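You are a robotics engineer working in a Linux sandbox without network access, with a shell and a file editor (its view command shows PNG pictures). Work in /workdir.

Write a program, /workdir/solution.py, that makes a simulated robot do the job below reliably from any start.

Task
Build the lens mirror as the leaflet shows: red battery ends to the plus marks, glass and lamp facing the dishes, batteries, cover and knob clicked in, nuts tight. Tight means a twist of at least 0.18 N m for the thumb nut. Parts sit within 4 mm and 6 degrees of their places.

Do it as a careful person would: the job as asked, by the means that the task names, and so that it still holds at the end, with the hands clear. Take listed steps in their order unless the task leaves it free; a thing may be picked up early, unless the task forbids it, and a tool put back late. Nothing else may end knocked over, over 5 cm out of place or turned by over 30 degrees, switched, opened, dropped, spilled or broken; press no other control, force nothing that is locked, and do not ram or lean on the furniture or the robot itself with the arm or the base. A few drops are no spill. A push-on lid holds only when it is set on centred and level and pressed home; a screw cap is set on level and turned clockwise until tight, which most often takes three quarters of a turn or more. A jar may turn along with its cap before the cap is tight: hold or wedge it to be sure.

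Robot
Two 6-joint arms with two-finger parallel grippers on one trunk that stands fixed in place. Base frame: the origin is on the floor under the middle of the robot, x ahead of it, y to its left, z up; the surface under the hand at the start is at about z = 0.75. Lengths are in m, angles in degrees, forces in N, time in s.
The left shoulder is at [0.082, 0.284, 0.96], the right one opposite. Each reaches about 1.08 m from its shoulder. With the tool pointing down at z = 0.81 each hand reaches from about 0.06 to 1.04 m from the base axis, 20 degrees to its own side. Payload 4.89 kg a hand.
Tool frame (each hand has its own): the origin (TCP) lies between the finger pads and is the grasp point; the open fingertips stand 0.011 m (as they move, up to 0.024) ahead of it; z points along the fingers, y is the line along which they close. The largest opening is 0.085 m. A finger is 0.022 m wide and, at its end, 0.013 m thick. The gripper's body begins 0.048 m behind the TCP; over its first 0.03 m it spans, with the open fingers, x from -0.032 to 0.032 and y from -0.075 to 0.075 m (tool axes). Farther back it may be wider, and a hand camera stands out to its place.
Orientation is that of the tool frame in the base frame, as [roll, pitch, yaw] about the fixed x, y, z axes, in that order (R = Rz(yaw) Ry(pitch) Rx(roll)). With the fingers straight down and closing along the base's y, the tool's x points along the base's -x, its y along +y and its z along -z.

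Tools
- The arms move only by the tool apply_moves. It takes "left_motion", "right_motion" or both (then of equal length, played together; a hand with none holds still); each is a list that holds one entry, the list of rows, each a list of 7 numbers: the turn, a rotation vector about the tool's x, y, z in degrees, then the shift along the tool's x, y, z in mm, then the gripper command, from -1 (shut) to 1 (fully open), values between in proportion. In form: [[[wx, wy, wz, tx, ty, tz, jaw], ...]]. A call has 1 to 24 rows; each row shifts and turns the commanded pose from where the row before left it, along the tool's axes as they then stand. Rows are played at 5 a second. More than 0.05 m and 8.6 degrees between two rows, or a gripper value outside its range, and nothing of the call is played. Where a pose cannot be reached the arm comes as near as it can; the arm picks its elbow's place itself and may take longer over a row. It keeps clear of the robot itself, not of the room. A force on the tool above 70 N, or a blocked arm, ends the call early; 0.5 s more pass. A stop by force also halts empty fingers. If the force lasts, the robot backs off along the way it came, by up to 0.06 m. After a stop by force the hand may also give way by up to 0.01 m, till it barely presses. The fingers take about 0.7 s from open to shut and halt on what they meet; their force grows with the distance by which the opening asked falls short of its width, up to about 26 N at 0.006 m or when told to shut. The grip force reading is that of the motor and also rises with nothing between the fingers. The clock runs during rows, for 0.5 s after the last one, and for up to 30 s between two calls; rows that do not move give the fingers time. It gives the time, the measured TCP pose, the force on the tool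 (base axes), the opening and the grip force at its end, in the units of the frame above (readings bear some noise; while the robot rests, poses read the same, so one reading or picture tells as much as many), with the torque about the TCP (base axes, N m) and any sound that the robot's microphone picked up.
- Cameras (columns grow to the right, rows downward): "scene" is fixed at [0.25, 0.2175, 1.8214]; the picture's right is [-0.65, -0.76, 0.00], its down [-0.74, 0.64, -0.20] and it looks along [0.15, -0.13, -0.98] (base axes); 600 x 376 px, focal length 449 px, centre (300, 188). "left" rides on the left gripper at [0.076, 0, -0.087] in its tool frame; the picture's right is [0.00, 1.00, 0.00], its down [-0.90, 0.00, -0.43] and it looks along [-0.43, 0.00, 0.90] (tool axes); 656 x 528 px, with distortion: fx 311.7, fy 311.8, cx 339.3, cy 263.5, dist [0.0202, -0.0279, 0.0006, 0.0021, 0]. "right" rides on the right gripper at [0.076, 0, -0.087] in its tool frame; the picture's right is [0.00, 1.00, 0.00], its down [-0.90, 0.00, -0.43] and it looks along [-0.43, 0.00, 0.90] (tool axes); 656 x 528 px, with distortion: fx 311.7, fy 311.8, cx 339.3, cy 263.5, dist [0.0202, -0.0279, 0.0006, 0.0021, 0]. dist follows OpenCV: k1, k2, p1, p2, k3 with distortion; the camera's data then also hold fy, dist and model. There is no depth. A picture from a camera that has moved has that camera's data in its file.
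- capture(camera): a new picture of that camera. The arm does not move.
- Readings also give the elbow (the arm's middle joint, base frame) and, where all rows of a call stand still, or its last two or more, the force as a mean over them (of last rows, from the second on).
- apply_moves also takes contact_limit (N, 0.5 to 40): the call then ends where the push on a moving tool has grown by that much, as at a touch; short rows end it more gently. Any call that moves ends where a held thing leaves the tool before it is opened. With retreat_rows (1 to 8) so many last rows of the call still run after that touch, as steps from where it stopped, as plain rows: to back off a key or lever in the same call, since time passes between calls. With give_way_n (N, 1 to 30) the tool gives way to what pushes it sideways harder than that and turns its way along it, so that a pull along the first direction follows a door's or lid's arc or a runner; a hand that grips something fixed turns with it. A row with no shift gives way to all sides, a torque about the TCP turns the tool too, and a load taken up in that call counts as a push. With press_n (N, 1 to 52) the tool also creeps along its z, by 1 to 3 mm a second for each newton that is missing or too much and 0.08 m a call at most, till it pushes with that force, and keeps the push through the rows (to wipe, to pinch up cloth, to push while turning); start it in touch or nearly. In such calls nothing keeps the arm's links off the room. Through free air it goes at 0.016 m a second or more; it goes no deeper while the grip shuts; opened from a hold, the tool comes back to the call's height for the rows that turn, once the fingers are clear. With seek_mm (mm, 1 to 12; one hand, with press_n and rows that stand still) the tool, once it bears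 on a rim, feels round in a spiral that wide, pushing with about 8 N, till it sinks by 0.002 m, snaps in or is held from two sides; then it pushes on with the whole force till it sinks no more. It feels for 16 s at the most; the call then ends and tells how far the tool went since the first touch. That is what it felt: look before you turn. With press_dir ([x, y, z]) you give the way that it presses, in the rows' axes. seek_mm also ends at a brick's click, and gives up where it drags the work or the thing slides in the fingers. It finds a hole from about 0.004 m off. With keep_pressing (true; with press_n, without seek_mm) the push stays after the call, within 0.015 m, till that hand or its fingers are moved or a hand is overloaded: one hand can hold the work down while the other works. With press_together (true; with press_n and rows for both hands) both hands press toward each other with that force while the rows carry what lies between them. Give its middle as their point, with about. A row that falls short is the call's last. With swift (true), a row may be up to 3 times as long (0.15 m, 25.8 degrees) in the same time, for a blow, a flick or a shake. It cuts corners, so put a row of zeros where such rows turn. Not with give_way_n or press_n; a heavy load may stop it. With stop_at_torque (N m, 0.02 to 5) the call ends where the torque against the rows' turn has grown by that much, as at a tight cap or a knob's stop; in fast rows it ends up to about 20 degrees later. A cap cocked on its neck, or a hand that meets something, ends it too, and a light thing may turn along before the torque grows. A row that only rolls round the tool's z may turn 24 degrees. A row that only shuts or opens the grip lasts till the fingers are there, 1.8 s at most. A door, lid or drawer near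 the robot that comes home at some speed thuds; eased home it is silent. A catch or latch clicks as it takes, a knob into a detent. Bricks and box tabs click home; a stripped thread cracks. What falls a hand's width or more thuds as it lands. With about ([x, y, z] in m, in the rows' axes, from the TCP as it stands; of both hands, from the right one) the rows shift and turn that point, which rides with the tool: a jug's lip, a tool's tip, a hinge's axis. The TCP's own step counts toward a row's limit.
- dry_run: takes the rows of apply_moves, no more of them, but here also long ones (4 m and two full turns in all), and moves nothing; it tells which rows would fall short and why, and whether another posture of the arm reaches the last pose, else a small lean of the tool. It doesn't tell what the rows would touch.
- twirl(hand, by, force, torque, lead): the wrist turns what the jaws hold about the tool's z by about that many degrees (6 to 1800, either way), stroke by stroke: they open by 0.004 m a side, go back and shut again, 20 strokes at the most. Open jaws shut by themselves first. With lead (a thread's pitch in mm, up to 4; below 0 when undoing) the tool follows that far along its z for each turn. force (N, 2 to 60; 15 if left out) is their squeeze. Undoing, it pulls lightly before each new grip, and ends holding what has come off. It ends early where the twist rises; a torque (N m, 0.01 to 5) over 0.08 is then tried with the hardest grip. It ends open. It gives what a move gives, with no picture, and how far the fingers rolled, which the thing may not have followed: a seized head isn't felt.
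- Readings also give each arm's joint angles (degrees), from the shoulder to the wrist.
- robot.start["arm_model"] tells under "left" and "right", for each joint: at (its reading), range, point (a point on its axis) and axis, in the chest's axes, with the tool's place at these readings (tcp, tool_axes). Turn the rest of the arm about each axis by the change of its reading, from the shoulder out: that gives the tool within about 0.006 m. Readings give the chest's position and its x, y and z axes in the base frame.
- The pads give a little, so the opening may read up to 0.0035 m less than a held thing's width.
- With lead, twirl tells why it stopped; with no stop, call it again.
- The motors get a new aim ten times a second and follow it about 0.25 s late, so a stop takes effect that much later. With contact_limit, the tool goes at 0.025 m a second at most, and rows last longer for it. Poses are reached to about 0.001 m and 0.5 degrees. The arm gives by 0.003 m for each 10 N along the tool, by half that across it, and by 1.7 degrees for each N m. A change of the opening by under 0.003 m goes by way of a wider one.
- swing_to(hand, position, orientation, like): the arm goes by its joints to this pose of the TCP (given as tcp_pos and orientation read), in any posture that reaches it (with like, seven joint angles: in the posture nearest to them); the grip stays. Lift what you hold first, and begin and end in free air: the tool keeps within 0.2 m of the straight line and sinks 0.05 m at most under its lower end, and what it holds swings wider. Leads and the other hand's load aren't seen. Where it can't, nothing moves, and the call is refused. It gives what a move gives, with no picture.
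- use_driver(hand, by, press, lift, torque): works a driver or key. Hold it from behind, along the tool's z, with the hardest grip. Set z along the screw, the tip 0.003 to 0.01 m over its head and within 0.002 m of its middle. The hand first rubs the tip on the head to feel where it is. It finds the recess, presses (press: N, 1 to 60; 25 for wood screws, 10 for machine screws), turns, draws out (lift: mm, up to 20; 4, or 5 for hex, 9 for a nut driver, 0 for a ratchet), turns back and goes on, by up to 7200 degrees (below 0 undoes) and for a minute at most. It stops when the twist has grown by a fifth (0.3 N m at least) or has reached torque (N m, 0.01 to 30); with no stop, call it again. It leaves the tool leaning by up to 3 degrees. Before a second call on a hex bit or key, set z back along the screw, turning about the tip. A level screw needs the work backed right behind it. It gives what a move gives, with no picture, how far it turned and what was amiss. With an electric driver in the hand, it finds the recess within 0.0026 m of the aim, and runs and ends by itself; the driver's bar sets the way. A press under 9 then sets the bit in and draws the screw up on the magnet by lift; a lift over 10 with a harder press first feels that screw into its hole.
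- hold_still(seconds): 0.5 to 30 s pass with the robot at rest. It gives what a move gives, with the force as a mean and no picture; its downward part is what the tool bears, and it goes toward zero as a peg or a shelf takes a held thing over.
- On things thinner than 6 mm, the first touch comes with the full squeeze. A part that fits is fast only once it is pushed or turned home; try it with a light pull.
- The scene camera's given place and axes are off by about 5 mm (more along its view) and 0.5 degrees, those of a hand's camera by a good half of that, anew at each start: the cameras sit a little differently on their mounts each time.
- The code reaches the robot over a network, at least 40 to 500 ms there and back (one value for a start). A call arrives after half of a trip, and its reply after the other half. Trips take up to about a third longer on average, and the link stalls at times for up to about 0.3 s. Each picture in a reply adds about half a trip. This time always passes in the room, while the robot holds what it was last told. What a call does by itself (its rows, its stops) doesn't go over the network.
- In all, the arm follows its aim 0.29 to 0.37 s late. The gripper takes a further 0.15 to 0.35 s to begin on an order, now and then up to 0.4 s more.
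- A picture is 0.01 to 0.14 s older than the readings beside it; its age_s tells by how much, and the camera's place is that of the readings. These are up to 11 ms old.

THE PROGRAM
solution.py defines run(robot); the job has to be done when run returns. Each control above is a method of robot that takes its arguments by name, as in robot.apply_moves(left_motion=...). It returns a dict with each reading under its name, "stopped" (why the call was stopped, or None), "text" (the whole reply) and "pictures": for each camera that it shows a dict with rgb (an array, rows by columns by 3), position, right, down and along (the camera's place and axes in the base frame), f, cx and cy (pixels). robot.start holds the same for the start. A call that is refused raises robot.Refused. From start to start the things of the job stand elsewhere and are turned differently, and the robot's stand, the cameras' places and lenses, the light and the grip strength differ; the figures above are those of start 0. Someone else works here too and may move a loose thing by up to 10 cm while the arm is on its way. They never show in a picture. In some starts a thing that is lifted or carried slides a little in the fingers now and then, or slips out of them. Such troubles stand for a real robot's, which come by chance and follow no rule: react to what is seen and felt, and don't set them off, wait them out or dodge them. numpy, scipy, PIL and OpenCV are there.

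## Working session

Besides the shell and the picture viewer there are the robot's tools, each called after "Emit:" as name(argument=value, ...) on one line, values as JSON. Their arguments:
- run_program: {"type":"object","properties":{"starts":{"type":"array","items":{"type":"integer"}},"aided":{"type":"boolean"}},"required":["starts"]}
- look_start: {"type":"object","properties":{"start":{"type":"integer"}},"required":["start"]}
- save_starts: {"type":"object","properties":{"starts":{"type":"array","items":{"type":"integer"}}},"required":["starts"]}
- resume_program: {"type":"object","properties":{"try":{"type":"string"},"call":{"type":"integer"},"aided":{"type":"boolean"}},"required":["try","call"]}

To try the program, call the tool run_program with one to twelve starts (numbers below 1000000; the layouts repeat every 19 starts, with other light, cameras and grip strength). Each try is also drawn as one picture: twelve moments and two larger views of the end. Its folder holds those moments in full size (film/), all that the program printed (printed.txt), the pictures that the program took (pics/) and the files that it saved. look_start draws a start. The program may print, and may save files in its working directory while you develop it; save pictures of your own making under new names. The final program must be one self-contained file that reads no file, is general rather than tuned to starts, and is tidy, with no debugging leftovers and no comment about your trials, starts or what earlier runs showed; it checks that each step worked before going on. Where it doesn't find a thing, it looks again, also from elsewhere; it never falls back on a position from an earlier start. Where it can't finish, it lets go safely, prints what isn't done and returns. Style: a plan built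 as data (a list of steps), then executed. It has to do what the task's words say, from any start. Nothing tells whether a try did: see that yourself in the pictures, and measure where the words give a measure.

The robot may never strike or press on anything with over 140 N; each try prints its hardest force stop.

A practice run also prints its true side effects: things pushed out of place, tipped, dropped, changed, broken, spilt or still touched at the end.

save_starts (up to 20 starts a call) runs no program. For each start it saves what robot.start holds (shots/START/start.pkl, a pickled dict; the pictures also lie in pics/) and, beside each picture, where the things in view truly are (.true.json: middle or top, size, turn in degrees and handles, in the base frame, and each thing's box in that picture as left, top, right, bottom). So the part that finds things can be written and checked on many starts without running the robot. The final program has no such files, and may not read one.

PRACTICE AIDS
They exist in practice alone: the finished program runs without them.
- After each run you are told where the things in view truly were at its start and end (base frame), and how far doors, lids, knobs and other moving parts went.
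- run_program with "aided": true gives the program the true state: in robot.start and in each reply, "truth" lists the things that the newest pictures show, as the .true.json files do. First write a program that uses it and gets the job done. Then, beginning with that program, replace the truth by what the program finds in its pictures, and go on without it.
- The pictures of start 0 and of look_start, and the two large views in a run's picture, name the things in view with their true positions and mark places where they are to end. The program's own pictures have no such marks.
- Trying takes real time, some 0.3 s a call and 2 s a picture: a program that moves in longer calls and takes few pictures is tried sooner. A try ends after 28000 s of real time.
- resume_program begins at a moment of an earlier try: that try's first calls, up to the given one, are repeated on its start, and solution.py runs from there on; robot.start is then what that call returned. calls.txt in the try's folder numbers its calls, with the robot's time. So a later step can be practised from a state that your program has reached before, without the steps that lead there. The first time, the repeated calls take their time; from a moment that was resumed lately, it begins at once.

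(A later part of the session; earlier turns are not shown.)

Emit:
run_program(starts=[2,4,6,9,10,12], aided=true)

```text
start 2: the program ran to its end; ended at 3190 s after 1739 calls; force stops 0; side effects: none; picture: runs/015_start2/film.png
truly, at the start (base frame, m): grooved post middle [0.518, 0.284, 0.853], turned -90.0 degrees; lens dish middle [0.31, 0.057, 0.764], turned -140.0 degrees; grooved post middle [0.518, 0.214, 0.853], turned -90.0 degrees; lens dish middle [0.411, -0.147, 0.764], turned -43.0 degrees; round mirror middle [0.518, -0.183, 0.819], turned -90.0 degrees; lamp bar middle [0.616, -0.023, 0.76], turned 51.0 degrees; battery middle [0.399, 0.282, 0.763], turned -156.0 degrees; battery middle [0.533, 0.133, 0.763], turned -65.0 degrees; battery middle [0.307, 0.319, 0.763], turned -180.0 degrees; thumb nut middle [0.489, 0.323, 0.763], turned 94.0 degrees; thumb nut middle [0.322, -0.074, 0.763], turned -74.0 degrees; battery cover middle [0.581, 0.27, 0.762], turned -103.0 degrees; dimmer knob middle [0.321, -0.17, 0.763], turned -23.0 degrees; mirror foot middle [0.423, 0.029, 0.775], turned -90.0 degrees; mirror board middle [0.433, 0.029, 0.766], turned -90.0 degrees; mirror leaflet middle [0.813, 0.12, 0.883], turned -89.0 degrees
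truly, at the end (base frame, m): grooved post middle [0.518, 0.284, 0.853], turned -90.0 degrees; lens dish middle [0.31, 0.057, 0.764], turned -140.0 degrees; grooved post middle [0.518, 0.214, 0.853], turned -90.0 degrees; lens dish middle [0.411, -0.147, 0.764], turned -43.0 degrees; round mirror middle [0.423, -0.185, 0.815], turned 180.0 degrees; lamp bar middle [0.424, 0.166, 0.763], turned 0.0 degrees; battery middle [0.399, 0.282, 0.763], turned -156.0 degrees; battery middle [0.533, 0.133, 0.763], turned -65.0 degrees; battery middle [0.307, 0.319, 0.763], turned -180.0 degrees; thumb nut middle [0.442, -0.211, 0.763], turned -29.0 degrees; thumb nut middle [0.383, -0.231, 0.763], turned 76.0 degrees; battery cover middle [0.581, 0.27, 0.762], turned -103.0 degrees; dimmer knob middle [0.321, -0.17, 0.763], turned -23.0 degrees; bottle brush middle [0.428, -0.495, 0.812], turned -90.0 degrees; short peg middle [0.468, -0.54, 0.78], turned -90.0 degrees; long peg middle [0.543, -0.555, 0.795], turned -90.0 degrees
truly, parts that move: brown mailer right inner wall turns from 90 (shut) to 0 (open) degrees: -0 at the start, -0 to -0 on the way, -0 at the end
   nut the fingers had no room at the nut
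   nut the fingers had no room at the nut
   nut the nut cannot be held as it has to be
   nut the nut sits awkwardly in the fingers
  the nut sits awkwardly in the fingers
nut LOST
   nut the fingers had no room at the nut
   nut the nut sits awkwardly in the fingers
  the nut is not to be made out in the fingers
   nut the nut cannot be held as it has to be
nut recovered
nut recovered
lamp bar recovered
   mirror the mirror is no longer where it was
   mirror the mirror is no longer where it was
   mirror the mirror is no longer where it was
   mirror the mirror is no longer where it was
mirror LOST

start 4: the program ran to its end; ended at 1958 s after 995 calls; force stops 0; side effects: none; picture: runs/015_start4/film.png
truly, at the start (base frame, m): grooved post middle [0.568, 0.234, 0.853], turned -90.0 degrees; lens dish middle [0.338, -0.209, 0.761], turned 118.0 degrees; grooved post middle [0.568, 0.164, 0.853], turned -90.0 degrees; lens dish middle [0.632, -0.238, 0.758], turned 42.0 degrees; round mirror middle [0.568, -0.233, 0.819], turned -90.0 degrees; lamp bar middle [0.476, -0.233, 0.763], turned -90.0 degrees; battery middle [0.583, 0.312, 0.757], turned -109.0 degrees; battery middle [0.653, 0.243, 0.757], turned 9.0 degrees; battery middle [0.439, 0.315, 0.757], turned -19.0 degrees; thumb nut middle [0.577, 0.073, 0.763], turned -85.0 degrees; thumb nut middle [0.637, -0.147, 0.757], turned 70.0 degrees; battery cover middle [0.506, 0.223, 0.764], turned 76.0 degrees; dimmer knob middle [0.336, -0.278, 0.757], turned 6.0 degrees; long peg middle [0.593, -0.485, 0.795], turned -90.0 degrees; short peg middle [0.518, -0.5, 0.78], turned -90.0 degrees; long peg middle [0.593, -0.545, 0.795], turned -90.0 degrees
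truly, at the end (base frame, m): grooved post middle [0.568, 0.234, 0.853], turned -90.0 degrees; lens dish middle [0.308, -0.215, 0.758], turned 109.0 degrees; grooved post middle [0.568, 0.164, 0.853], turned -90.0 degrees; lens dish middle [0.632, -0.238, 0.758], turned 42.0 degrees; round mirror middle [0.466, -0.241, 0.815], turned -90.0 degrees; lamp bar middle [0.452, 0.118, 0.763], turned -180.0 degrees; battery middle [0.583, 0.312, 0.757], turned -109.0 degrees; battery middle [0.653, 0.243, 0.757], turned 9.0 degrees; battery middle [0.439, 0.315, 0.757], turned -19.0 degrees; thumb nut middle [0.577, 0.073, 0.763], turned -85.0 degrees; thumb nut middle [0.393, -0.18, 0.763], turned 134.0 degrees; battery cover middle [0.506, 0.223, 0.764], turned 76.0 degrees; dimmer knob middle [0.336, -0.278, 0.757], turned 6.0 degrees; bottle brush middle [0.478, -0.545, 0.812], turned -90.0 degrees; washed cap middle [0.411, -0.545, 0.767], turned -90.0 degrees; washed cap middle [0.411, -0.605, 0.767], turned -90.0 degrees
truly, parts that move: brown mailer right inner wall turns from 90 (shut) to 0 (open) degrees: -0 at the start, -0 to -0 on the way, -0 at the end; brown mailer right wall top turns from 90 (shut) to 0 (open) degrees: -0 at the start, -0 to -0 on the way, -0 at the end
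nut recovered
nut recovered
   nut the nut cannot be held as it has to be
   nut the nut sits awkwardly in the fingers
nut recovered
   lamp bar the fingers had no room at the lamp bar
   lamp bar the right hand was stopped on its way (stopped in row 11 (right hand): the held thing left the tool; the commanded pose is now the measured one)
lamp bar recovered
   mirror no mirror is to be seen
mirror LOST

start 6: the program ran to its end; ended at 5397 s after 3577 calls; force stops 0; side effects: none; picture: runs/015_start6/film.png
truly, at the start (base frame, m): grooved post middle [0.568, 0.184, 0.853], turned -90.0 degrees; lens dish middle [0.341, -0.042, 0.761], turned 93.0 degrees; grooved post middle [0.568, 0.114, 0.853], turned -90.0 degrees; lens dish middle [0.591, 0.035, 0.764], turned -144.0 degrees; round mirror middle [0.568, -0.283, 0.819], turned -90.0 degrees; lamp bar middle [0.456, -0.425, 0.757], turned 176.0 degrees; battery middle [0.501, 0.224, 0.763], turned 97.0 degrees; battery middle [0.502, 0.29, 0.757], turned 1.0 degrees; battery middle [0.568, -0.06, 0.763], turned 175.0 degrees; thumb nut middle [0.438, 0.232, 0.763], turned -124.0 degrees; thumb nut middle [0.635, 0.162, 0.757], turned -124.0 degrees; battery cover middle [0.622, -0.157, 0.763], turned -97.0 degrees; dimmer knob middle [0.601, -0.238, 0.763], turned 5.0 degrees; mirror leaflet middle [0.84, -0.061, 0.883], turned -99.0 degrees; wipes box middle [0.513, 0.43, 0.758], turned -95.0 degrees; mirror foot middle [0.473, -0.071, 0.775], turned -90.0 degrees
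truly, at the end (base frame, m): grooved post middle [0.568, 0.184, 0.853], turned -90.0 degrees; lens dish middle [0.34, -0.042, 0.761], turned 93.0 degrees; grooved post middle [0.568, 0.114, 0.853], turned -90.0 degrees; lens dish middle [0.591, 0.035, 0.764], turned -144.0 degrees; round mirror middle [0.474, 0.073, 0.815], turned 0.0 degrees; lamp bar middle [0.452, 0.171, 0.772], turned 0.0 degrees; battery middle [0.501, 0.223, 0.763], turned 97.0 degrees; battery middle [0.502, 0.29, 0.757], turned 1.0 degrees; battery middle [0.567, -0.06, 0.763], turned 175.0 degrees; thumb nut middle [0.452, -0.271, 0.763], turned 15.0 degrees; thumb nut middle [0.635, 0.162, 0.757], turned -124.0 degrees; battery cover middle [0.623, -0.157, 0.763], turned -97.0 degrees; dimmer knob middle [0.601, -0.238, 0.763], turned 5.0 degrees; bottle brush middle [0.478, -0.595, 0.812], turned -90.0 degrees; washed cap middle [0.411, -0.535, 0.767], turned -90.0 degrees; washed cap middle [0.411, -0.595, 0.767], turned -90.0 degrees
truly, parts that move: brown mailer right inner wall turns from 90 (shut) to 0 (open) degrees: -0 at the start, -0 to -0 on the way, -0 at the end; brown mailer right wall top turns from 90 (shut) to 0 (open) degrees: -0 at the start, -0 to -0 on the way, -0 at the end; brown mailer right outer wall turns from 90 (shut) to 0 (open) degrees: -0 at the start, -0 to -0 on the way, -0 at the end
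   nut the nut cannot be held as it has to be
   nut the nut is no longer where it was
   nut the nut cannot be held as it has to be
   nut the nut cannot be held as it has to be
nut LOST
   nut the nut cannot be held as it has to be
   nut the nut cannot be held as it has to be
   nut the nut cannot be held as it has to be
   nut the nut cannot be held as it has to be
   nut the nut cannot be held as it has to be
   nut the nut cannot be held as it has to be
   nut the nut cannot be held as it has to be
   nut the nut cannot be held as it has to be
lamp bar recovered
   mirror no mirror is to be seen
mirror LOST

start 9: the program ran to its end; ended at 1864 s after 1000 calls; force stops 0; side effects: none; picture: runs/015_start9/film.png
truly, at the start (base frame, m): grooved post middle [0.518, 0.184, 0.853], turned -90.0 degrees; lens dish middle [0.62, -0.201, 0.758], turned 34.0 degrees; grooved post middle [0.518, 0.114, 0.853], turned -90.0 degrees; lens dish middle [0.58, -0.024, 0.758], turned -78.0 degrees; round mirror middle [0.518, -0.283, 0.819], turned -90.0 degrees; lamp bar middle [0.426, -0.283, 0.763], turned -90.0 degrees; battery middle [0.47, 0.053, 0.763], turned 89.0 degrees; battery middle [0.276, -0.028, 0.757], turned -89.0 degrees; battery middle [0.324, 0.26, 0.757], turned 93.0 degrees; thumb nut middle [0.317, -0.157, 0.763], turned 81.0 degrees; thumb nut middle [0.283, -0.214, 0.757], turned 150.0 degrees; battery cover middle [0.438, 0.229, 0.764], turned 54.0 degrees; dimmer knob middle [0.473, -0.309, 0.763], turned -36.0 degrees; long peg middle [0.543, -0.535, 0.795], turned -90.0 degrees; long peg middle [0.543, -0.595, 0.795], turned -90.0 degrees; short peg middle [0.468, -0.55, 0.78], turned -90.0 degrees
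truly, at the end (base frame, m): grooved post middle [0.518, 0.184, 0.853], turned -90.0 degrees; lens dish middle [0.62, -0.201, 0.758], turned 34.0 degrees; grooved post middle [0.518, 0.114, 0.853], turned -90.0 degrees; lens dish middle [0.58, -0.024, 0.758], turned -78.0 degrees; round mirror middle [0.518, -0.285, 0.819], turned 90.0 degrees; lamp bar middle [0.423, -0.35, 0.763], turned -180.0 degrees; battery middle [0.47, 0.054, 0.763], turned 89.0 degrees; battery middle [0.276, -0.028, 0.757], turned -89.0 degrees; battery middle [0.324, 0.26, 0.757], turned 93.0 degrees; thumb nut middle [0.383, -0.293, 0.763], turned 15.0 degrees; thumb nut middle [0.283, -0.214, 0.757], turned 150.0 degrees; battery cover middle [0.438, 0.229, 0.764], turned 54.0 degrees; dimmer knob middle [0.472, -0.31, 0.763], turned -37.0 degrees; bottle brush middle [0.428, -0.595, 0.812], turned -90.0 degrees; short peg middle [0.468, -0.55, 0.78], turned -90.0 degrees; long peg middle [0.543, -0.535, 0.795], turned -90.0 degrees
truly, parts that move: brown mailer right inner wall turns from 90 (shut) to 0 (open) degrees: -0 at the start, -0 to -0 on the way, -0 at the end; brown mailer right wall top turns from 90 (shut) to 0 (open) degrees: -0 at the start, -0 to -0 on the way, -0 at the end; brown mailer right outer wall turns from 90 (shut) to 0 (open) degrees: -0 at the start, -0 to -0 on the way, -0 at the end
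nut recovered
   nut the fingers had no room at the nut
   nut the fingers had no room at the nut
nut recovered
nut recovered
   lamp bar the lamp bar does not keep still in the fingers
  the lamp bar sits awkwardly in the fingers
   lamp bar the fingers had no room at the lamp bar
   lamp bar the fingers had no room at the lamp bar
lamp bar recovered
   mirror the mirror is no longer where it was
mirror recovered

start 10: the program ran to its end; ended at 6530 s after 3276 calls; force stops 0; side effects: none; picture: runs/015_start10/film.png
truly, at the start (base frame, m): grooved post middle [0.618, 0.234, 0.853], turned -90.0 degrees; lens dish middle [0.676, -0.143, 0.761], turned 130.0 degrees; grooved post middle [0.618, 0.164, 0.853], turned -90.0 degrees; lens dish middle [0.396, -0.259, 0.762], turned 37.0 degrees; round mirror middle [0.618, -0.233, 0.819], turned -90.0 degrees; lamp bar middle [0.488, -0.238, 0.763], turned 103.0 degrees; battery middle [0.391, 0.244, 0.757], turned -178.0 degrees; battery middle [0.569, 0.21, 0.763], turned 71.0 degrees; battery middle [0.709, 0.047, 0.757], turned 34.0 degrees; thumb nut middle [0.372, 0.072, 0.757], turned 180.0 degrees; thumb nut middle [0.38, 0.16, 0.757], turned -107.0 degrees; battery cover middle [0.394, -0.087, 0.763], turned -76.0 degrees; dimmer knob middle [0.382, -0.395, 0.757], turned -164.0 degrees; wipes box middle [0.563, 0.48, 0.758], turned -95.0 degrees; long peg middle [0.643, -0.485, 0.795], turned -90.0 degrees; mirror leaflet middle [0.863, -0.095, 0.883], turned -87.0 degrees
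truly, at the end (base frame, m): lens dish middle [0.677, -0.143, 0.761], turned 130.0 degrees; lens dish middle [0.395, -0.259, 0.762], turned 36.0 degrees; round mirror middle [0.618, -0.235, 0.82], turned 91.0 degrees; lamp bar middle [0.501, -0.221, 0.763], turned 90.0 degrees; battery middle [0.709, 0.047, 0.757], turned 34.0 degrees; battery cover middle [0.393, -0.087, 0.763], turned -76.0 degrees; dimmer knob middle [0.382, -0.395, 0.757], turned -164.0 degrees; bottle brush middle [0.528, -0.545, 0.812], turned -90.0 degrees; washed cap middle [0.461, -0.545, 0.767], turned -90.0 degrees; washed cap middle [0.461, -0.605, 0.767], turned -90.0 degrees; washed cap middle [0.461, -0.485, 0.767], turned -90.0 degrees; short peg middle [0.568, -0.59, 0.78], turned -90.0 degrees; short peg middle [0.568, -0.5, 0.78], turned -90.0 degrees; peg board middle [0.553, -0.545, 0.764], turned -90.0 degrees; long peg middle [0.643, -0.545, 0.795], turned -90.0 degrees; long peg middle [0.643, -0.605, 0.795], turned -90.0 degrees
truly, parts that move: brown mailer right inner wall turns from 90 (shut) to 0 (open) degrees: -0 at the start, -0 to -0 on the way, -0 at the end; brown mailer right wall top turns from 90 (shut) to 0 (open) degrees: -0 at the start, -0 to -0 on the way, -0 at the end
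   nut the nut cannot be held as it has to be
   nut the nut cannot be held as it has to be
   nut the nut cannot be held as it has to be
   nut the nut cannot be held as it has to be
nut LOST
   nut the nut cannot be held as it has to be
   nut the nut cannot be held as it has to be
   nut the nut cannot be held as it has to be
   nut the nut cannot be held as it has to be
   nut the nut cannot be held as it has to be
   nut the nut cannot be held as it has to be
   nut the nut cannot be held as it has to be
   nut the nut cannot be held as it has to be
lamp bar recovered
mirror recovered

start 12: the program ran to its end; ended at 1585 s after 707 calls; force stops 0; side effects: none; picture: runs/015_start12/film.png
truly, at the start (base frame, m): grooved post middle [0.668, 0.134, 0.853], turned -90.0 degrees; lens dish middle [0.733, -0.238, 0.758], turned 13.0 degrees; grooved post middle [0.668, 0.064, 0.853], turned -90.0 degrees; lens dish middle [0.471, -0.157, 0.764], turned -179.0 degrees; round mirror middle [0.668, -0.333, 0.819], turned -90.0 degrees; lamp bar middle [0.538, -0.392, 0.763], turned 171.0 degrees; battery middle [0.582, 0.21, 0.76], turned 170.0 degrees; battery middle [0.538, 0.208, 0.76], turned -27.0 degrees; battery middle [0.644, 0.199, 0.757], turned -98.0 degrees; thumb nut middle [0.448, -0.013, 0.76], turned 165.0 degrees; thumb nut middle [0.419, 0.183, 0.757], turned -23.0 degrees; battery cover middle [0.755, 0.016, 0.76], turned -9.0 degrees; dimmer knob middle [0.414, -0.152, 0.757], turned 122.0 degrees; wipes box middle [0.613, 0.38, 0.758], turned -95.0 degrees; lens box middle [0.508, 0.385, 0.759], turned -86.0 degrees; mirror foot middle [0.573, -0.121, 0.775], turned -90.0 degrees
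truly, at the end (base frame, m): grooved post middle [0.668, 0.134, 0.853], turned -90.0 degrees; lens dish middle [0.733, -0.238, 0.758], turned 13.0 degrees; grooved post middle [0.668, 0.064, 0.853], turned -90.0 degrees; lens dish middle [0.471, -0.157, 0.764], turned -179.0 degrees; round mirror middle [0.514, -0.342, 0.772], turned 88.0 degrees; lamp bar middle [0.647, -0.321, 0.771], turned 89.0 degrees; battery middle [0.582, 0.21, 0.76], turned 170.0 degrees; battery middle [0.538, 0.208, 0.76], turned -27.0 degrees; battery middle [0.644, 0.199, 0.757], turned -98.0 degrees; thumb nut middle [0.448, -0.013, 0.76], turned 164.0 degrees; battery cover middle [0.755, 0.016, 0.76], turned -9.0 degrees; dimmer knob middle [0.414, -0.152, 0.757], turned 122.0 degrees; bottle brush middle [0.578, -0.645, 0.812], turned -90.0 degrees; washed cap middle [0.511, -0.585, 0.767], turned -90.0 degrees; brown mailer right front ear middle [0.467, 0.578, 0.751], turned to -0.0 degrees (shut 90.0, open 0.0); washed cap middle [0.511, -0.645, 0.767], turned -90.0 degrees
truly, parts that move: brown mailer right front ear turns from 90 (shut) to 0 (open) degrees: -0 at the start, -0 to -0 on the way, -0 at the end; brown mailer right outer wall turns from 90 (shut) to 0 (open) degrees: -0 at the start, -0 to -0 on the way, -0 at the end; brown mailer right wall top turns from 90 (shut) to 0 (open) degrees: -0 at the start, -0 to -0 on the way, -0 at the end; brown mailer right inner wall turns from 90 (shut) to 0 (open) degrees: -0 at the start, -0 to -0 on the way, -0 at the end
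nut recovered
nut recovered
nut recovered
   lamp bar the fingers had no room at the lamp bar
   lamp bar the fingers had no room at the lamp bar
   lamp bar the fingers had no room at the lamp bar
   lamp bar the fingers had no room at the lamp bar
lamp bar LOST
   mirror no mirror is to be seen
mirror LOST
```

```bash
cd /workdir/runs; f() { grep -E "STEP|FORCED|TROUBLE|GRASP|LIFTED|HOLD|^\[[0-9 ]*\] +(nut|mirror|lamp bar)!* " $1/trace.txt | sed 's/frame.*//; s/<run_path>.Trouble//' | cut -c1-190; }; f 015_start10 | sed -n 1,60p
```

```text
[64 115]      mirror [95.0,-212.1,35.3] [0.4,0.6,0.1] est-true [0.4, 0.3, -0.2] tilt 0 yaw -90.0
[64 115]      lamp bar [-36.7,-217.2,-21.1] [-0.1,2.3,-166.7] est-true [0.5, 0.7, -0.6] tilt 0 yaw 103.0
[64 115]      nut [-150.4,92.6,-26.2] [-2.7,-2.0,0.6] est-true [1.0, 0.0, -0.0] tilt 0 yaw 180.0
[64 115]      nut [-142.9,181.0,-26.4] [-0.9,-2.9,1.9] est-true [0.5, 0.4, -0.2] tilt 0 yaw -107.0
[64 115] STEP practice nut
[69 159]  GRASP left True part [-142.9,181.0,-26.4] [-0.9,-2.9,1.9] hold [-0.0,0.0,20.1] [180.0,0.0,180.0] 0.0375 25.8
[81 181]  LIFTED nut
[84 188] FORCED nut
[97 215]      mirror [95.6,-212.1,35.6] [0.3,-0.3,0.3] est-true [1.0, 0.3, 0.1] tilt 0 yaw -90.0
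[97 215]      lamp bar [-36.5,-216.8,-20.6] [0.0,4.2,-166.7] est-true [0.8, 1.0, -0.0] tilt 0 yaw 103.0
[97 215]      nut!! [10.1,-178.4,-24.6] [-2.9,5.2,2.2] est-true [0.8, 0.2, -0.4] tilt 180 yaw -85.0
[101 234]  GRASP right False part [10.1,-178.4,-24.6] [-2.9,5.2,2.2] hold [-2.6,0.0,24.3] [180.0,12.0,180.0] 0.0375 0.7
[113 256]  LIFTED nut
[116 261]   HOLD [-2.1,-0.1,24.6] [-180.0,11.9,-180.0] 
[121 269]   HOLD [-0.6,-0.2,25.4] [-179.9,6.4,-180.0] 
[125 275]   HOLD [-0.6,-0.3,25.4] [-179.9,6.5,-180.0] 
[142 310]  GRASP right False part [19.0,-220.5,-24.9] [0.1,0.0,0.1] hold [-0.0,0.0,22.6] [180.0,0.0,180.0] 0.0375 0.3
[154 332]  LIFTED nut
[157 336]   HOLD [-1.1,-0.1,23.0] [-180.0,-0.7,180.0] 
[162 344]   HOLD [-0.8,-0.1,22.8] [-180.0,-1.2,180.0] 
[179 380]  GRASP right False part [18.9,-280.0,-24.6] [-0.1,-0.4,0.1] hold [-0.0,0.0,22.6] [180.0,0.0,180.0] 0.0375 0.3
[191 401]  LIFTED nut
[194 406]   HOLD [0.2,-0.1,21.9] [-180.0,0.4,-180.0] 
[199 414]   HOLD [0.1,-0.1,22.0] [-180.0,0.5,180.0] 
[217 456]  GRASP right True part [-0.2,-180.6,-24.7] [-0.1,0.0,0.3] hold [-11.5,0.0,22.3] [180.0,49.0,180.0] 0.0375 3.8
[226 472]  LIFTED nut
[230 484]   HOLD [-11.3,-0.0,21.6] [-179.8,49.3,-179.9] 
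[235 492]   HOLD [-11.4,-0.0,21.6] [-179.7,49.4,-179.8] 
[253 529]      mirror [95.6,-212.1,35.6] [0.3,-0.3,0.3] est-true [1.0, 0.3, 0.1] tilt 0 yaw -90.0
[253 529]      lamp bar [-36.5,-216.8,-20.6] [0.0,4.2,-166.7] est-true [0.8, 1.0, -0.0] tilt 0 yaw 103.0
[253 529]      nut! [3.1,164.2,-14.4] [0.0,-0.8,-41.2] est-true [0.3, 0.8, 0.1] tilt 90 yaw 49.0
[258 552]  GRASP left False part [3.1,164.2,-14.4] [0.0,-0.8,-41.2] hold [2.0,0.0,17.6] [180.0,0.0,180.0] 0.0375 2.3
[267 569]  LIFTED nut
[270 575]   HOLD [1.4,-0.1,18.5] [-180.0,0.1,-180.0] 
[275 583]   HOLD [1.3,-0.1,18.6] [-180.0,0.2,-180.0] 
[292 619]  GRASP left False part [-21.1,258.8,-14.7] [0.0,-0.3,0.3] hold [2.0,0.0,17.6] [180.0,0.0,180.0] 0.0375 2.3
[304 641]  LIFTED nut
[307 646]   HOLD [1.6,-0.1,17.0] [-180.0,0.7,-180.0] 
[312 654]   HOLD [1.6,-0.1,17.0] [-180.0,1.0,-180.0] 
[329 692]  GRASP left False part [-21.0,220.1,-15.7] [0.0,-0.4,-0.0] hold [2.0,0.0,17.6] [180.0,0.0,180.0] 0.0375 3.4
[341 714]  LIFTED nut
[344 718]   HOLD [1.6,-0.1,17.6] [-180.0,-0.1,-180.0] 
[349 726]   HOLD [1.6,-0.1,17.6] [-180.0,-0.2,-180.0] 
[363 752] TROUBLE : the nut cannot be held as it has to be
[366 764]  GRASP left False part [-20.6,260.4,-15.5] [-0.0,-0.3,-0.1] hold [2.0,0.0,17.6] [180.0,0.0,180.0] 0.0375 2.1
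[378 786]  LIFTED nut
[381 790]   HOLD [2.0,-0.1,17.7] [-180.0,-0.2,-179.9] 
[386 798]   HOLD [2.0,-0.1,17.8] [-180.0,-0.3,-179.9] 
[402 834]  GRASP left False part [-20.6,221.3,-15.1] [0.0,-0.4,-0.8] hold [2.0,0.0,17.6] [180.0,0.0,180.0] 0.0375 3.4
[413 855]  LIFTED nut
[416 859]   HOLD [1.8,-0.0,17.8] [-180.0,-0.1,-180.0] 
[421 867]   HOLD [1.8,-0.1,17.8] [-180.0,-0.0,-180.0] 
[438 904]  GRASP left False part [-20.7,259.6,-15.2] [0.0,-0.3,0.1] hold [2.0,0.0,17.6] [180.0,0.0,180.0] 0.0375 2.0
[450 926]  LIFTED nut
[453 930]   HOLD [2.0,-0.1,16.9] [-180.0,-0.2,-179.9] 
[458 938]   HOLD [2.0,-0.1,17.0] [-180.0,-0.2,-179.9] 
[475 976]  GRASP left False part [-20.9,220.1,-15.3] [0.0,-0.7,0.4] hold [2.0,0.0,17.6] [180.0,0.0,180.0] 0.0375 3.4
[487 998]  LIFTED nut
[490 1002]   HOLD [0.8,-0.0,17.7] [-180.0,0.7,-180.0] 
[494 1008]   HOLD [0.7,-0.0,17.6] [-180.0,1.1,-180.0] 
```

```bash
cd /workdir/runs; f() { grep -E "STEP|FORCED|TROUBLE|GRASP|^\[[0-9 ]*\] +(nut)!* " $1/trace.txt | sed 's/frame.*//; s/<run_path>.Trouble//' | cut -c1-190; }; f 015_start6 | sed -n 1,24p; echo; f 015_start2 | sed -n 1,50p
```

```text
[64 87]      nut [-34.7,302.9,-20.5] [-2.7,-2.0,-1.0] est-true [0.7, 0.3, -0.3] tilt 0 yaw -124.0
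[64 87]      nut [161.9,233.2,-26.4] [-2.3,2.4,1.0] est-true [0.2, 0.6, -0.2] tilt 0 yaw -124.0
[64 87] STEP practice nut
[69 127]  GRASP left True part [-34.7,302.9,-20.5] [-2.7,-2.0,-1.0] hold [-0.0,-0.0,20.1] [-180.0,0.0,-150.0] 0.0375 10.9
[84 151] FORCED nut
[98 176]      nut!! [-30.1,-210.0,-24.7] [-1.7,6.5,2.3] est-true [0.7, 0.6, -0.6] tilt 180 yaw 34.0
[107 198]  GRASP right False part [-30.1,-210.0,-24.7] [-1.7,6.5,2.3] hold [-2.6,0.0,24.3] [180.0,12.0,180.0] 0.0375 3.3
[149 258]  GRASP right False part [-40.6,-180.0,-25.0] [0.1,-0.4,0.1] hold [-0.0,0.0,22.6] [180.0,0.0,180.0] 0.0375 3.2
[189 316]  GRASP right False part [-80.3,-180.3,-25.0] [0.0,0.1,-0.2] hold [-0.0,0.0,22.6] [180.0,0.0,180.0] 0.0375 2.7
[224 368]  GRASP right False part [-20.6,-200.3,-25.4] [0.1,0.1,0.2] hold [-0.0,0.0,22.6] [180.0,0.0,180.0] 0.0375 3.4
[261 422]  GRASP right False part [-60.6,-220.2,-25.2] [-0.0,0.1,0.0] hold [-0.0,0.0,22.6] [180.0,0.0,180.0] 0.0375 3.7
[303 482]  GRASP right False part [-20.6,-220.2,-25.3] [0.0,-0.1,-0.0] hold [-0.0,0.0,22.6] [180.0,0.0,180.0] 0.0375 3.8
[344 541]  GRASP right False part [-60.7,-219.5,-25.5] [0.1,-0.2,0.2] hold [-0.0,0.0,22.6] [180.0,0.0,180.0] 0.0375 3.3
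[375 584] TROUBLE : the nut cannot be held as it has to be
[383 599]  GRASP right False part [-20.6,-219.7,-25.0] [-0.1,0.2,0.2] hold [-0.0,0.0,22.6] [180.0,0.0,180.0] 0.0375 3.7
[422 655]  GRASP right False part [-60.6,-220.5,-24.7] [0.2,0.0,-0.1] hold [-0.0,0.0,22.6] [180.0,0.0,180.0] 0.0375 3.7
[464 716]  GRASP right False part [-20.6,-220.7,-25.4] [0.2,0.2,0.0] hold [-0.0,0.0,22.6] [180.0,0.0,180.0] 0.0375 3.4
[465 716] TROUBLE : the nut is no longer where it was
[475 728]      nut!! [-90.7,-272.8,-24.8] [-4.2,-2.8,2.0] est-true [0.5, -0.1, -0.6] tilt 180 yaw 24.0
[479 747]  GRASP right False part [-90.7,-272.8,-24.8] [-4.2,-2.8,2.0] hold [2.6,0.0,25.8] [180.0,-12.0,180.0] 0.0375 0.9
[516 800]  GRASP right False part [-40.3,-260.0,-25.0] [0.1,0.0,0.1] hold [-0.0,0.0,22.6] [180.0,0.0,180.0] 0.0375 3.4
[551 851]  GRASP right False part [-0.7,-279.7,-25.5] [0.2,0.2,-0.1] hold [-0.0,0.0,22.6] [180.0,0.0,180.0] 0.0375 3.7
[588 904]  GRASP right False part [-40.3,-280.2,-25.6] [-0.2,-0.0,0.2] hold [-0.0,0.0,22.6] [180.0,0.0,180.0] 0.0375 2.7
[626 959]  GRASP right False part [-20.7,-240.0,-25.4] [0.1,-0.2,-0.3] hold [-0.0,0.0,22.6] [180.0,0.0,180.0] 0.0375 3.5

[64 94]      nut [-100.9,-103.0,-20.7] [0.6,-0.9,-1.3] est-true [0.5, 0.4, -0.5] tilt 0 yaw -74.0
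[64 94]      nut [66.1,294.0,-20.6] [-2.3,1.2,-0.7] est-true [0.5, 0.4, -0.4] tilt 0 yaw 94.0
[64 94] STEP practice nut
[67 130]  GRASP right True part [-100.9,-103.0,-20.7] [0.6,-0.9,-1.3] hold [-0.0,-0.0,20.1] [-180.0,0.0,-135.0] 0.0375 18.5
[82 156] FORCED nut
[94 175]      nut!! [-16.7,-222.5,-24.5] [-0.5,-0.6,-0.8] est-true [0.6, 0.9, -0.3] tilt 180 yaw -71.0
[106 209] TROUBLE : the fingers had no room at the nut
[117 226]      nut!! [-9.9,-221.8,-24.5] [-0.9,-1.1,-0.0] est-true [0.5, 0.7, -0.3] tilt 180 yaw -71.0
[129 265] TROUBLE : the fingers had no room at the nut
[139 278]      nut!! [-33.3,-221.9,-24.3] [2.1,0.5,0.3] est-true [1.2, 0.4, -0.1] tilt 180 yaw -75.0
[153 312]  GRASP right False part [-33.3,-221.9,-24.3] [2.1,0.5,0.3] hold [0.0,-0.0,22.6] [180.0,0.0,-0.0] 0.0315 6.3
[195 376]  GRASP right False part [-58.4,-260.0,-23.8] [-0.0,-0.3,-0.1] hold [-0.0,0.0,22.6] [180.0,0.0,180.0] 0.0375 3.3
[237 441]  GRASP right False part [-0.5,-279.4,-24.4] [0.2,0.0,-0.1] hold [-0.0,0.0,22.6] [180.0,0.0,180.0] 0.0375 3.0
[279 506]  GRASP right False part [-40.4,-280.1,-24.3] [-0.2,0.2,0.1] hold [-0.0,0.0,22.6] [180.0,0.0,180.0] 0.0375 3.0
[319 568]  GRASP right False part [-0.5,-279.9,-24.3] [0.3,-0.3,0.1] hold [-0.0,0.0,22.6] [180.0,0.0,180.0] 0.0375 3.4
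[358 628]  GRASP right False part [-40.5,-278.9,-24.4] [-0.3,-0.0,0.3] hold [-0.0,0.0,22.6] [180.0,0.0,180.0] 0.0375 3.1
[399 690]  GRASP right False part [-0.0,-279.8,-24.1] [-0.2,-0.1,-0.2] hold [-0.0,0.0,22.6] [180.0,0.0,180.0] 0.0375 2.8
[432 738] TROUBLE : the nut cannot be held as it has to be
[440 753]  GRASP right False part [-40.5,-279.2,-24.1] [0.1,0.1,0.0] hold [-0.0,0.0,22.6] [180.0,0.0,180.0] 0.0375 2.9
[481 816]  GRASP right False part [0.2,-279.4,-24.1] [0.2,-0.0,-0.1] hold [-0.0,0.0,22.6] [180.0,0.0,180.0] 0.0375 3.2
[521 878]  GRASP right False part [-39.0,-280.3,-24.1] [-0.2,-0.4,-0.0] hold [-0.0,0.0,22.6] [180.0,0.0,180.0] 0.0375 3.0
[555 931]  GRASP right False part [-0.7,-279.7,-24.3] [-0.2,0.3,-0.1] hold [-0.0,0.0,22.6] [180.0,0.0,180.0] 0.0375 3.5
[570 954] TROUBLE : the nut sits awkwardly in the fingers
[573 961] STEP practice nut
[577 981]  GRASP left True part [66.1,294.0,-20.6] [-2.3,1.2,-0.7] hold [-4.4,2.6,22.5] [180.0,24.0,150.0] 0.0375 11.3
[593 1007] FORCED nut
[608 1037]      nut!! [-40.4,-278.8,-24.7] [1.1,-1.8,-0.1] est-true [0.9, 0.6, -0.5] tilt 180 yaw -75.0
[608 1037]      nut!! [-49.5,-239.1,-24.6] [-2.6,-3.0,-0.3] est-true [0.7, 0.4, -0.4] tilt 180 yaw -56.0
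[620 1072] TROUBLE : the fingers had no room at the nut
[630 1086]      nut!! [-49.4,-239.3,-24.4] [-2.3,-2.7,-0.3] est-true [0.8, 0.2, -0.2] tilt 180 yaw -56.0
[630 1086]      nut!! [-64.9,-278.8,-24.5] [3.0,-0.0,-0.2] est-true [0.5, 0.5, -0.3] tilt 180 yaw -75.0
[634 1105]  GRASP right False part [-49.4,-239.3,-24.4] [-2.3,-2.7,-0.3] hold [7.4,0.0,26.0] [180.0,-36.0,180.0] 0.0375 1.9
[672 1167]  GRASP right True part [-60.4,-200.3,-23.9] [-0.2,0.4,0.2] hold [-11.0,0.0,22.8] [180.0,46.0,180.0] 0.0375 2.4
[716 1240]      nut!! [-65.1,-278.7,-24.1] [2.5,-0.1,-0.2] est-true [0.3, 0.6, 0.1] tilt 180 yaw -75.0
[716 1240]      nut! [-58.2,-235.6,-14.0] [0.0,-1.5,-42.4] est-true [1.0, -0.0, 0.5] tilt 90 yaw 47.0
[722 1261]  GRASP left False part [-65.1,-278.7,-24.1] [2.5,-0.1,-0.2] hold [0.0,-0.0,22.6] [180.0,0.0,-0.0] 0.0315 2.0
[762 1328]  GRASP right True part [-19.7,-260.0,-24.6] [-0.0,0.3,89.9] hold [-11.0,0.0,22.8] [180.0,46.0,180.0] 0.0375 1.2
[783 1342] TROUBLE : the nut sits awkwardly in the fingers
[804 1380]      nut! [-56.8,-234.1,-14.5] [0.0,-1.1,-42.3] est-true [0.4, 0.5, -0.0] tilt 90 yaw 47.0
[804 1380]      nut!! [-60.8,-180.4,-24.4] [0.4,0.0,0.3] est-true [0.6, 0.0, -0.2] tilt 180 yaw 15.0
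[807 1395]  GRASP right True part [-56.8,-234.1,-14.5] [0.0,-1.1,-42.3] hold [20.1,0.0,12.6] [180.0,-50.0,180.0] 0.0375 0.6
[846 1461]      nut!! [-60.5,-180.7,-24.0] [-0.4,0.1,0.4] est-true [0.9, -0.3, 0.2] tilt 180 yaw 15.0
[846 1461]      nut [19.4,-239.8,-20.0] [0.5,0.4,-0.7] est-true [0.8, 0.6, 0.2] tilt 0 yaw -29.0
[849 1478]  GRASP right True part [-60.5,-180.7,-24.0] [-0.4,0.1,0.4] hold [-11.0,0.0,22.8] [180.0,46.0,180.0] 0.0375 1.6
[887 1543]      nut [19.1,-239.8,-19.9] [0.3,0.9,-0.7] est-true [0.5, 0.6, 0.3] tilt 0 yaw -29.0
[887 1543]      nut! [-60.5,-279.5,-14.3] [0.0,-0.3,-45.2] est-true [0.7, 0.2, 0.2] tilt 90 yaw -135.0
[890 1556]  GRASP right False part [-60.5,-279.5,-14.3] [0.0,-0.3,-45.2] hold [2.0,0.0,17.6] [180.0,0.0,180.0] 0.0375 1.4
[927 1618]  GRASP right False part [-60.0,-199.9,-15.1] [-0.0,0.4,-0.6] hold [2.0,0.0,17.6] [180.0,0.0,180.0] 0.0375 3.4
[964 1677]  GRASP right False part [-79.1,-279.3,-15.1] [-0.0,0.4,0.0] hold [2.0,0.0,17.6] [180.0,0.0,180.0] 0.0375 2.0
[999 1736]  GRASP right False part [-20.3,-280.2,-14.6] [-0.0,-0.2,-89.1] hold [2.0,0.0,17.6] [180.0,0.0,180.0] 0.0375 2.4
```

```bash
cd /workdir/runs; f() { awk '/STEP practice lamp/{p=1} p' $1/trace.txt | grep -E "STEP|FORCED|TROUBLE|GRASP|^\[[0-9 ]*\] +(mirror!|lamp bar) |FIT mirror.*\] 2 " | sed 's/frame.*//; s/<run_path>.Trouble//' | cut -c1-210 | awk '{k=$0; sub(/^\[[0-9 ]*\]/,"",k); if(k!=l) print; l=k}'; }; for s in 12 9 10; do echo "== $s"; f 015_start$s | awk '!(/ lamp bar \[/ && m) {print} /practice mirror/{m=1}' | head -40; done
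```

```text
== 12
[357 696] STEP practice lamp bar
[360 706]  GRASP right True part [-34.7,-272.9,-20.3] [-0.1,0.7,-99.2] hold [-2.0,-0.0,18.7] [-180.0,0.0,-90.0] 0.042 4.7
[376 732] FORCED lamp bar
[388 750]   FIT mirror ['v057', 'v058', 'v059'] 2 [184, 213, 151] [117, 166, 93] 0.69 [95.0,-212.4,36.5] [-0.0,-0.3,-0.2] moved [-0.1,-0.2,0.0] [-0.0,0.1,-0.5] est-true [0.4, 0.0, 1.0] tilt 0 yaw -90.0
[388 750]      lamp bar [66.2,-222.0,-14.2] [175.9,89.7,-8.2] est-true [0.6, 0.4, 0.2] tilt 90 yaw 86.0
[401 806] TROUBLE : the fingers had no room at the lamp bar
[412 825]   FIT mirror ['v062', 'v063', 'v064'] 2 [256, 259, 144] [188, 200, 97] 0.74 [94.9,-212.3,35.6] [0.6,-0.0,-0.1] moved [-0.2,-0.1,-0.9] [0.6,0.4,-0.3] est-true [0.3, 0.1, 0.1] tilt 0 yaw -90.0
[412 825]      lamp bar [68.8,-218.0,-14.0] [-76.7,-88.4,-106.9] est-true [0.2, -0.6, -3.4] tilt 90 yaw 86.0
[425 887] TROUBLE : the fingers had no room at the lamp bar
[435 903]   FIT mirror ['v067', 'v068', 'v069'] 2 [254, 262, 277] [170, 205, 205] 0.73 [95.1,-212.1,36.2] [0.5,0.0,0.1] moved [0.1,0.2,0.6] [-0.1,0.0,0.2] est-true [0.5, 0.3, 0.7] tilt 0 yaw -90.0
[461 945]   FIT mirror ['v070', 'v071', 'v072', 'v073', 'v074', 'v075', 'v076'] 2 [0, 0, 64, 153, 143, 133, 141] [0, 0, 32, 98, 96, 109, 87] 0.67 [95.4,-212.0,35.1] [0.5,0.8,0.1] moved [0.3,0.1,-1.1] [-0.0,0.8,
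[461 945]      lamp bar [75.2,-199.2,-14.4] [179.1,-34.9,-179.7] est-true [2.1, 0.2, -3.0] tilt 90 yaw 89.0
[472 1004] TROUBLE : the fingers had no room at the lamp bar
[483 1021]   FIT mirror ['v079', 'v080', 'v081'] 2 [249, 269, 259] [180, 161, 188] 0.68 [94.7,-212.0,36.4] [0.4,0.0,-0.0] moved [-0.3,0.1,0.2] [-0.1,0.0,-0.1] est-true [0.1, 0.4, 0.9] tilt 0 yaw -90.0
[483 1021]      lamp bar [74.5,-199.2,-14.1] [-112.3,89.7,67.1] est-true [-0.1, 0.2, 0.3] tilt 90 yaw 89.0
[495 1077] TROUBLE : the fingers had no room at the lamp bar
[495 1077] STEP practice mirror
[498 1084]  GRASP right True part [95.1,-212.1,36.2] [0.5,0.0,0.1] hold [0.0,0.0,45.1] [180.0,0.0,90.0] 0.024 0.5
[499 1084]   FIT mirror ['v084'] 2 [171] [144] 0.84 [95.1,-212.3,36.2] [0.5,-0.1,0.1] moved [0.0,-0.3,-0.0] [0.0,-0.1,-0.1] est-true [0.5, 0.1, 0.7] tilt 0 yaw -90.0
[514 1110] FORCED mirror
[703 1566] TROUBLE <run_path>.Missing: no mirror is to be seen
== 9
[680 1242] STEP practice lamp bar
[683 1256]  GRASP right True part [5.0,-212.3,-21.0] [-0.1,-2.1,-0.1] hold [-2.0,30.0,20.2] [-180.0,0.0,-90.0] 0.042 6.6
[699 1283] FORCED lamp bar
[712 1304]   FIT mirror ['v104', 'v105', 'v106'] 2 [77, 278, 57] [72, 189, 55] 0.77 [95.2,-212.3,35.3] [0.2,-0.4,-0.2] moved [0.1,0.2,-0.2] [0.2,0.3,0.1] est-true [0.6, 0.1, -0.2] tilt 0 yaw -90.0
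[712 1304]      lamp bar [-40.0,-179.9,-21.1] [-0.0,-1.3,-88.1] est-true [0.3, 0.4, -0.7] tilt 0 yaw -178.0
[715 1326]  GRASP right True part [-40.0,-179.9,-21.1] [-0.0,-1.3,-88.1] hold [-2.0,30.0,20.2] [-180.0,0.0,-90.0] 0.042 5.7
[750 1370] TROUBLE : the lamp bar does not keep still in the fingers
[763 1389]   FIT mirror ['v113', 'v114', 'v115'] 2 [227, 157, 275] [186, 110, 220] 0.78 [94.4,-212.4,35.9] [0.0,-0.1,-0.1] moved [-0.8,-0.1,0.6] [-0.1,0.3,0.1] est-true [-0.2, -0.0, 0.4] tilt 0 yaw -90.0
[763 1389]      lamp bar [-24.3,-219.1,-10.9] [-0.5,-67.0,90.2] est-true [-0.9, -0.3, -6.2] tilt 1 yaw 180.0
[774 1438] TROUBLE : the fingers had no room at the lamp bar
[784 1451]   FIT mirror ['v118', 'v119', 'v120'] 2 [157, 219, 183] [105, 168, 104] 0.67 [94.9,-212.3,35.8] [-0.2,-0.3,-0.5] moved [0.5,0.1,-0.1] [-0.3,-0.2,-0.5] est-true [0.3, 0.1, 0.3] tilt 0 yaw -90.0
[784 1451]      lamp bar [-21.6,-220.7,-7.4] [-0.4,-51.9,89.8] est-true [0.8, -2.5, -2.4] tilt 1 yaw 179.0
[796 1504] TROUBLE : the fingers had no room at the lamp bar
[806 1517]   FIT mirror ['v123', 'v124', 'v125'] 2 [222, 157, 276] [168, 103, 210] 0.73 [94.3,-212.5,36.3] [-0.0,-0.1,-0.1] moved [-0.1,-0.1,0.3] [-0.0,-0.0,-0.0] est-true [-0.3, -0.1, 0.8] tilt 0 yaw -90.0
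[806 1517]      lamp bar [-22.7,-221.1,-6.5] [0.6,-2.4,-90.9] est-true [-0.3, 0.2, -0.2] tilt 1 yaw 179.0
[810 1540]  GRASP right True part [-22.7,-221.1,-6.5] [0.6,-2.4,-90.9] hold [-2.0,-15.0,18.7] [-180.0,0.0,-90.0] 0.042 7.1
[835 1579] STEP practice mirror
[839 1588]  GRASP right True part [94.3,-212.5,36.3] [-0.0,-0.1,-0.1] hold [-0.0,-0.0,45.1] [-180.0,0.0,-90.0] 0.024 0.6
[840 1588]   FIT mirror ['v129'] 2 [168] [154] 0.92 [94.2,-212.3,36.5] [-0.0,0.4,0.0] moved [-0.1,0.1,0.2] [0.0,0.5,0.1] est-true [-0.4, 0.1, 1.0] tilt 0 yaw -90.0
[852 1610] FORCED mirror
[929 1749]  GRASP right True part [-43.0,-177.0,38.4] [-0.0,-3.4,93.3] hold [0.0,0.0,45.1] [180.0,0.0,90.0] 0.024 0.4
[930 1749]   FIT mirror ['v150'] 2 [307] [90] 0.29 [-41.1,-178.0,38.6] [-0.0,0.4,93.4] moved [1.9,-1.0,0.2] [-3.8,-0.2,0.1] est-true [-0.7, -2.6, 7.1] tilt 0 yaw -180.0
[930 1749] TROUBLE : the mirror is no longer where it was
[971 1813]  GRASP right True part [-40.5,-174.9,29.4] [-1.9,2.0,90.3] hold [0.0,0.0,45.1] [180.0,0.0,90.0] 0.024 0.1
[972 1813]   FIT mirror ['v162'] 2 [167] [150] 0.9 [-39.5,-174.7,30.3] [-1.9,0.1,90.2] moved [0.9,0.2,1.0] [1.9,0.0,-0.1] est-true [0.9, 0.7, -1.2] tilt 0 yaw -180.0
== 10
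[3105 6116] STEP practice lamp bar
[3110 6140]  GRASP right True part [-36.5,-216.8,-20.6] [0.0,4.2,-166.7] hold [-2.0,0.0,20.2] [180.0,0.0,90.0] 0.042 10.2
[3125 6169] FORCED lamp bar
[3137 6191]   FIT mirror ['v446', 'v447', 'v448'] 2 [160, 208, 170] [98, 158, 108] 0.68 [95.3,-212.1,35.5] [-0.1,-0.2,-0.4] moved [-0.3,0.0,-0.1] [-0.4,0.1,-0.7] est-true [0.7, 0.3, -0.0] tilt 0 yaw -90.0
[3137 6191]      lamp bar [5.2,-220.7,-21.1] [-0.0,-3.4,-0.4] est-true [0.7, 0.7, -0.8] tilt 180 yaw 90.0
[3140 6218]  GRASP right True part [5.2,-220.7,-21.1] [-0.0,-3.4,-0.4] hold [-2.0,0.0,20.2] [180.0,0.0,90.0] 0.042 6.5
[3163 6259] STEP practice mirror
[3166 6267]  GRASP right True part [95.6,-212.1,35.6] [0.3,-0.3,0.3] hold [0.0,0.0,45.1] [180.0,0.0,90.0] 0.024 0.5
[3167 6267]   FIT mirror ['v452'] 2 [167] [154] 0.92 [95.2,-212.2,36.3] [0.3,-0.4,0.1] moved [-0.4,-0.1,0.8] [0.0,-0.0,-0.2] est-true [0.6, 0.2, 0.8] tilt 0 yaw -90.0
[3181 6297] FORCED mirror
[3246 6454]  GRASP left True part [-41.0,144.0,36.6] [-4.3,0.1,-90.5] hold [0.0,0.0,45.1] [180.0,0.0,90.0] 0.024 0.3
[3247 6454]   FIT mirror ['v470'] 2 [167] [135] 0.81 [-41.9,143.6,36.6] [-4.3,0.1,-90.3] moved [-0.9,-0.4,0.1] [-0.0,0.0,0.2] est-true [-0.5, 0.0, 5.1] tilt 0 yaw 0.0
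```

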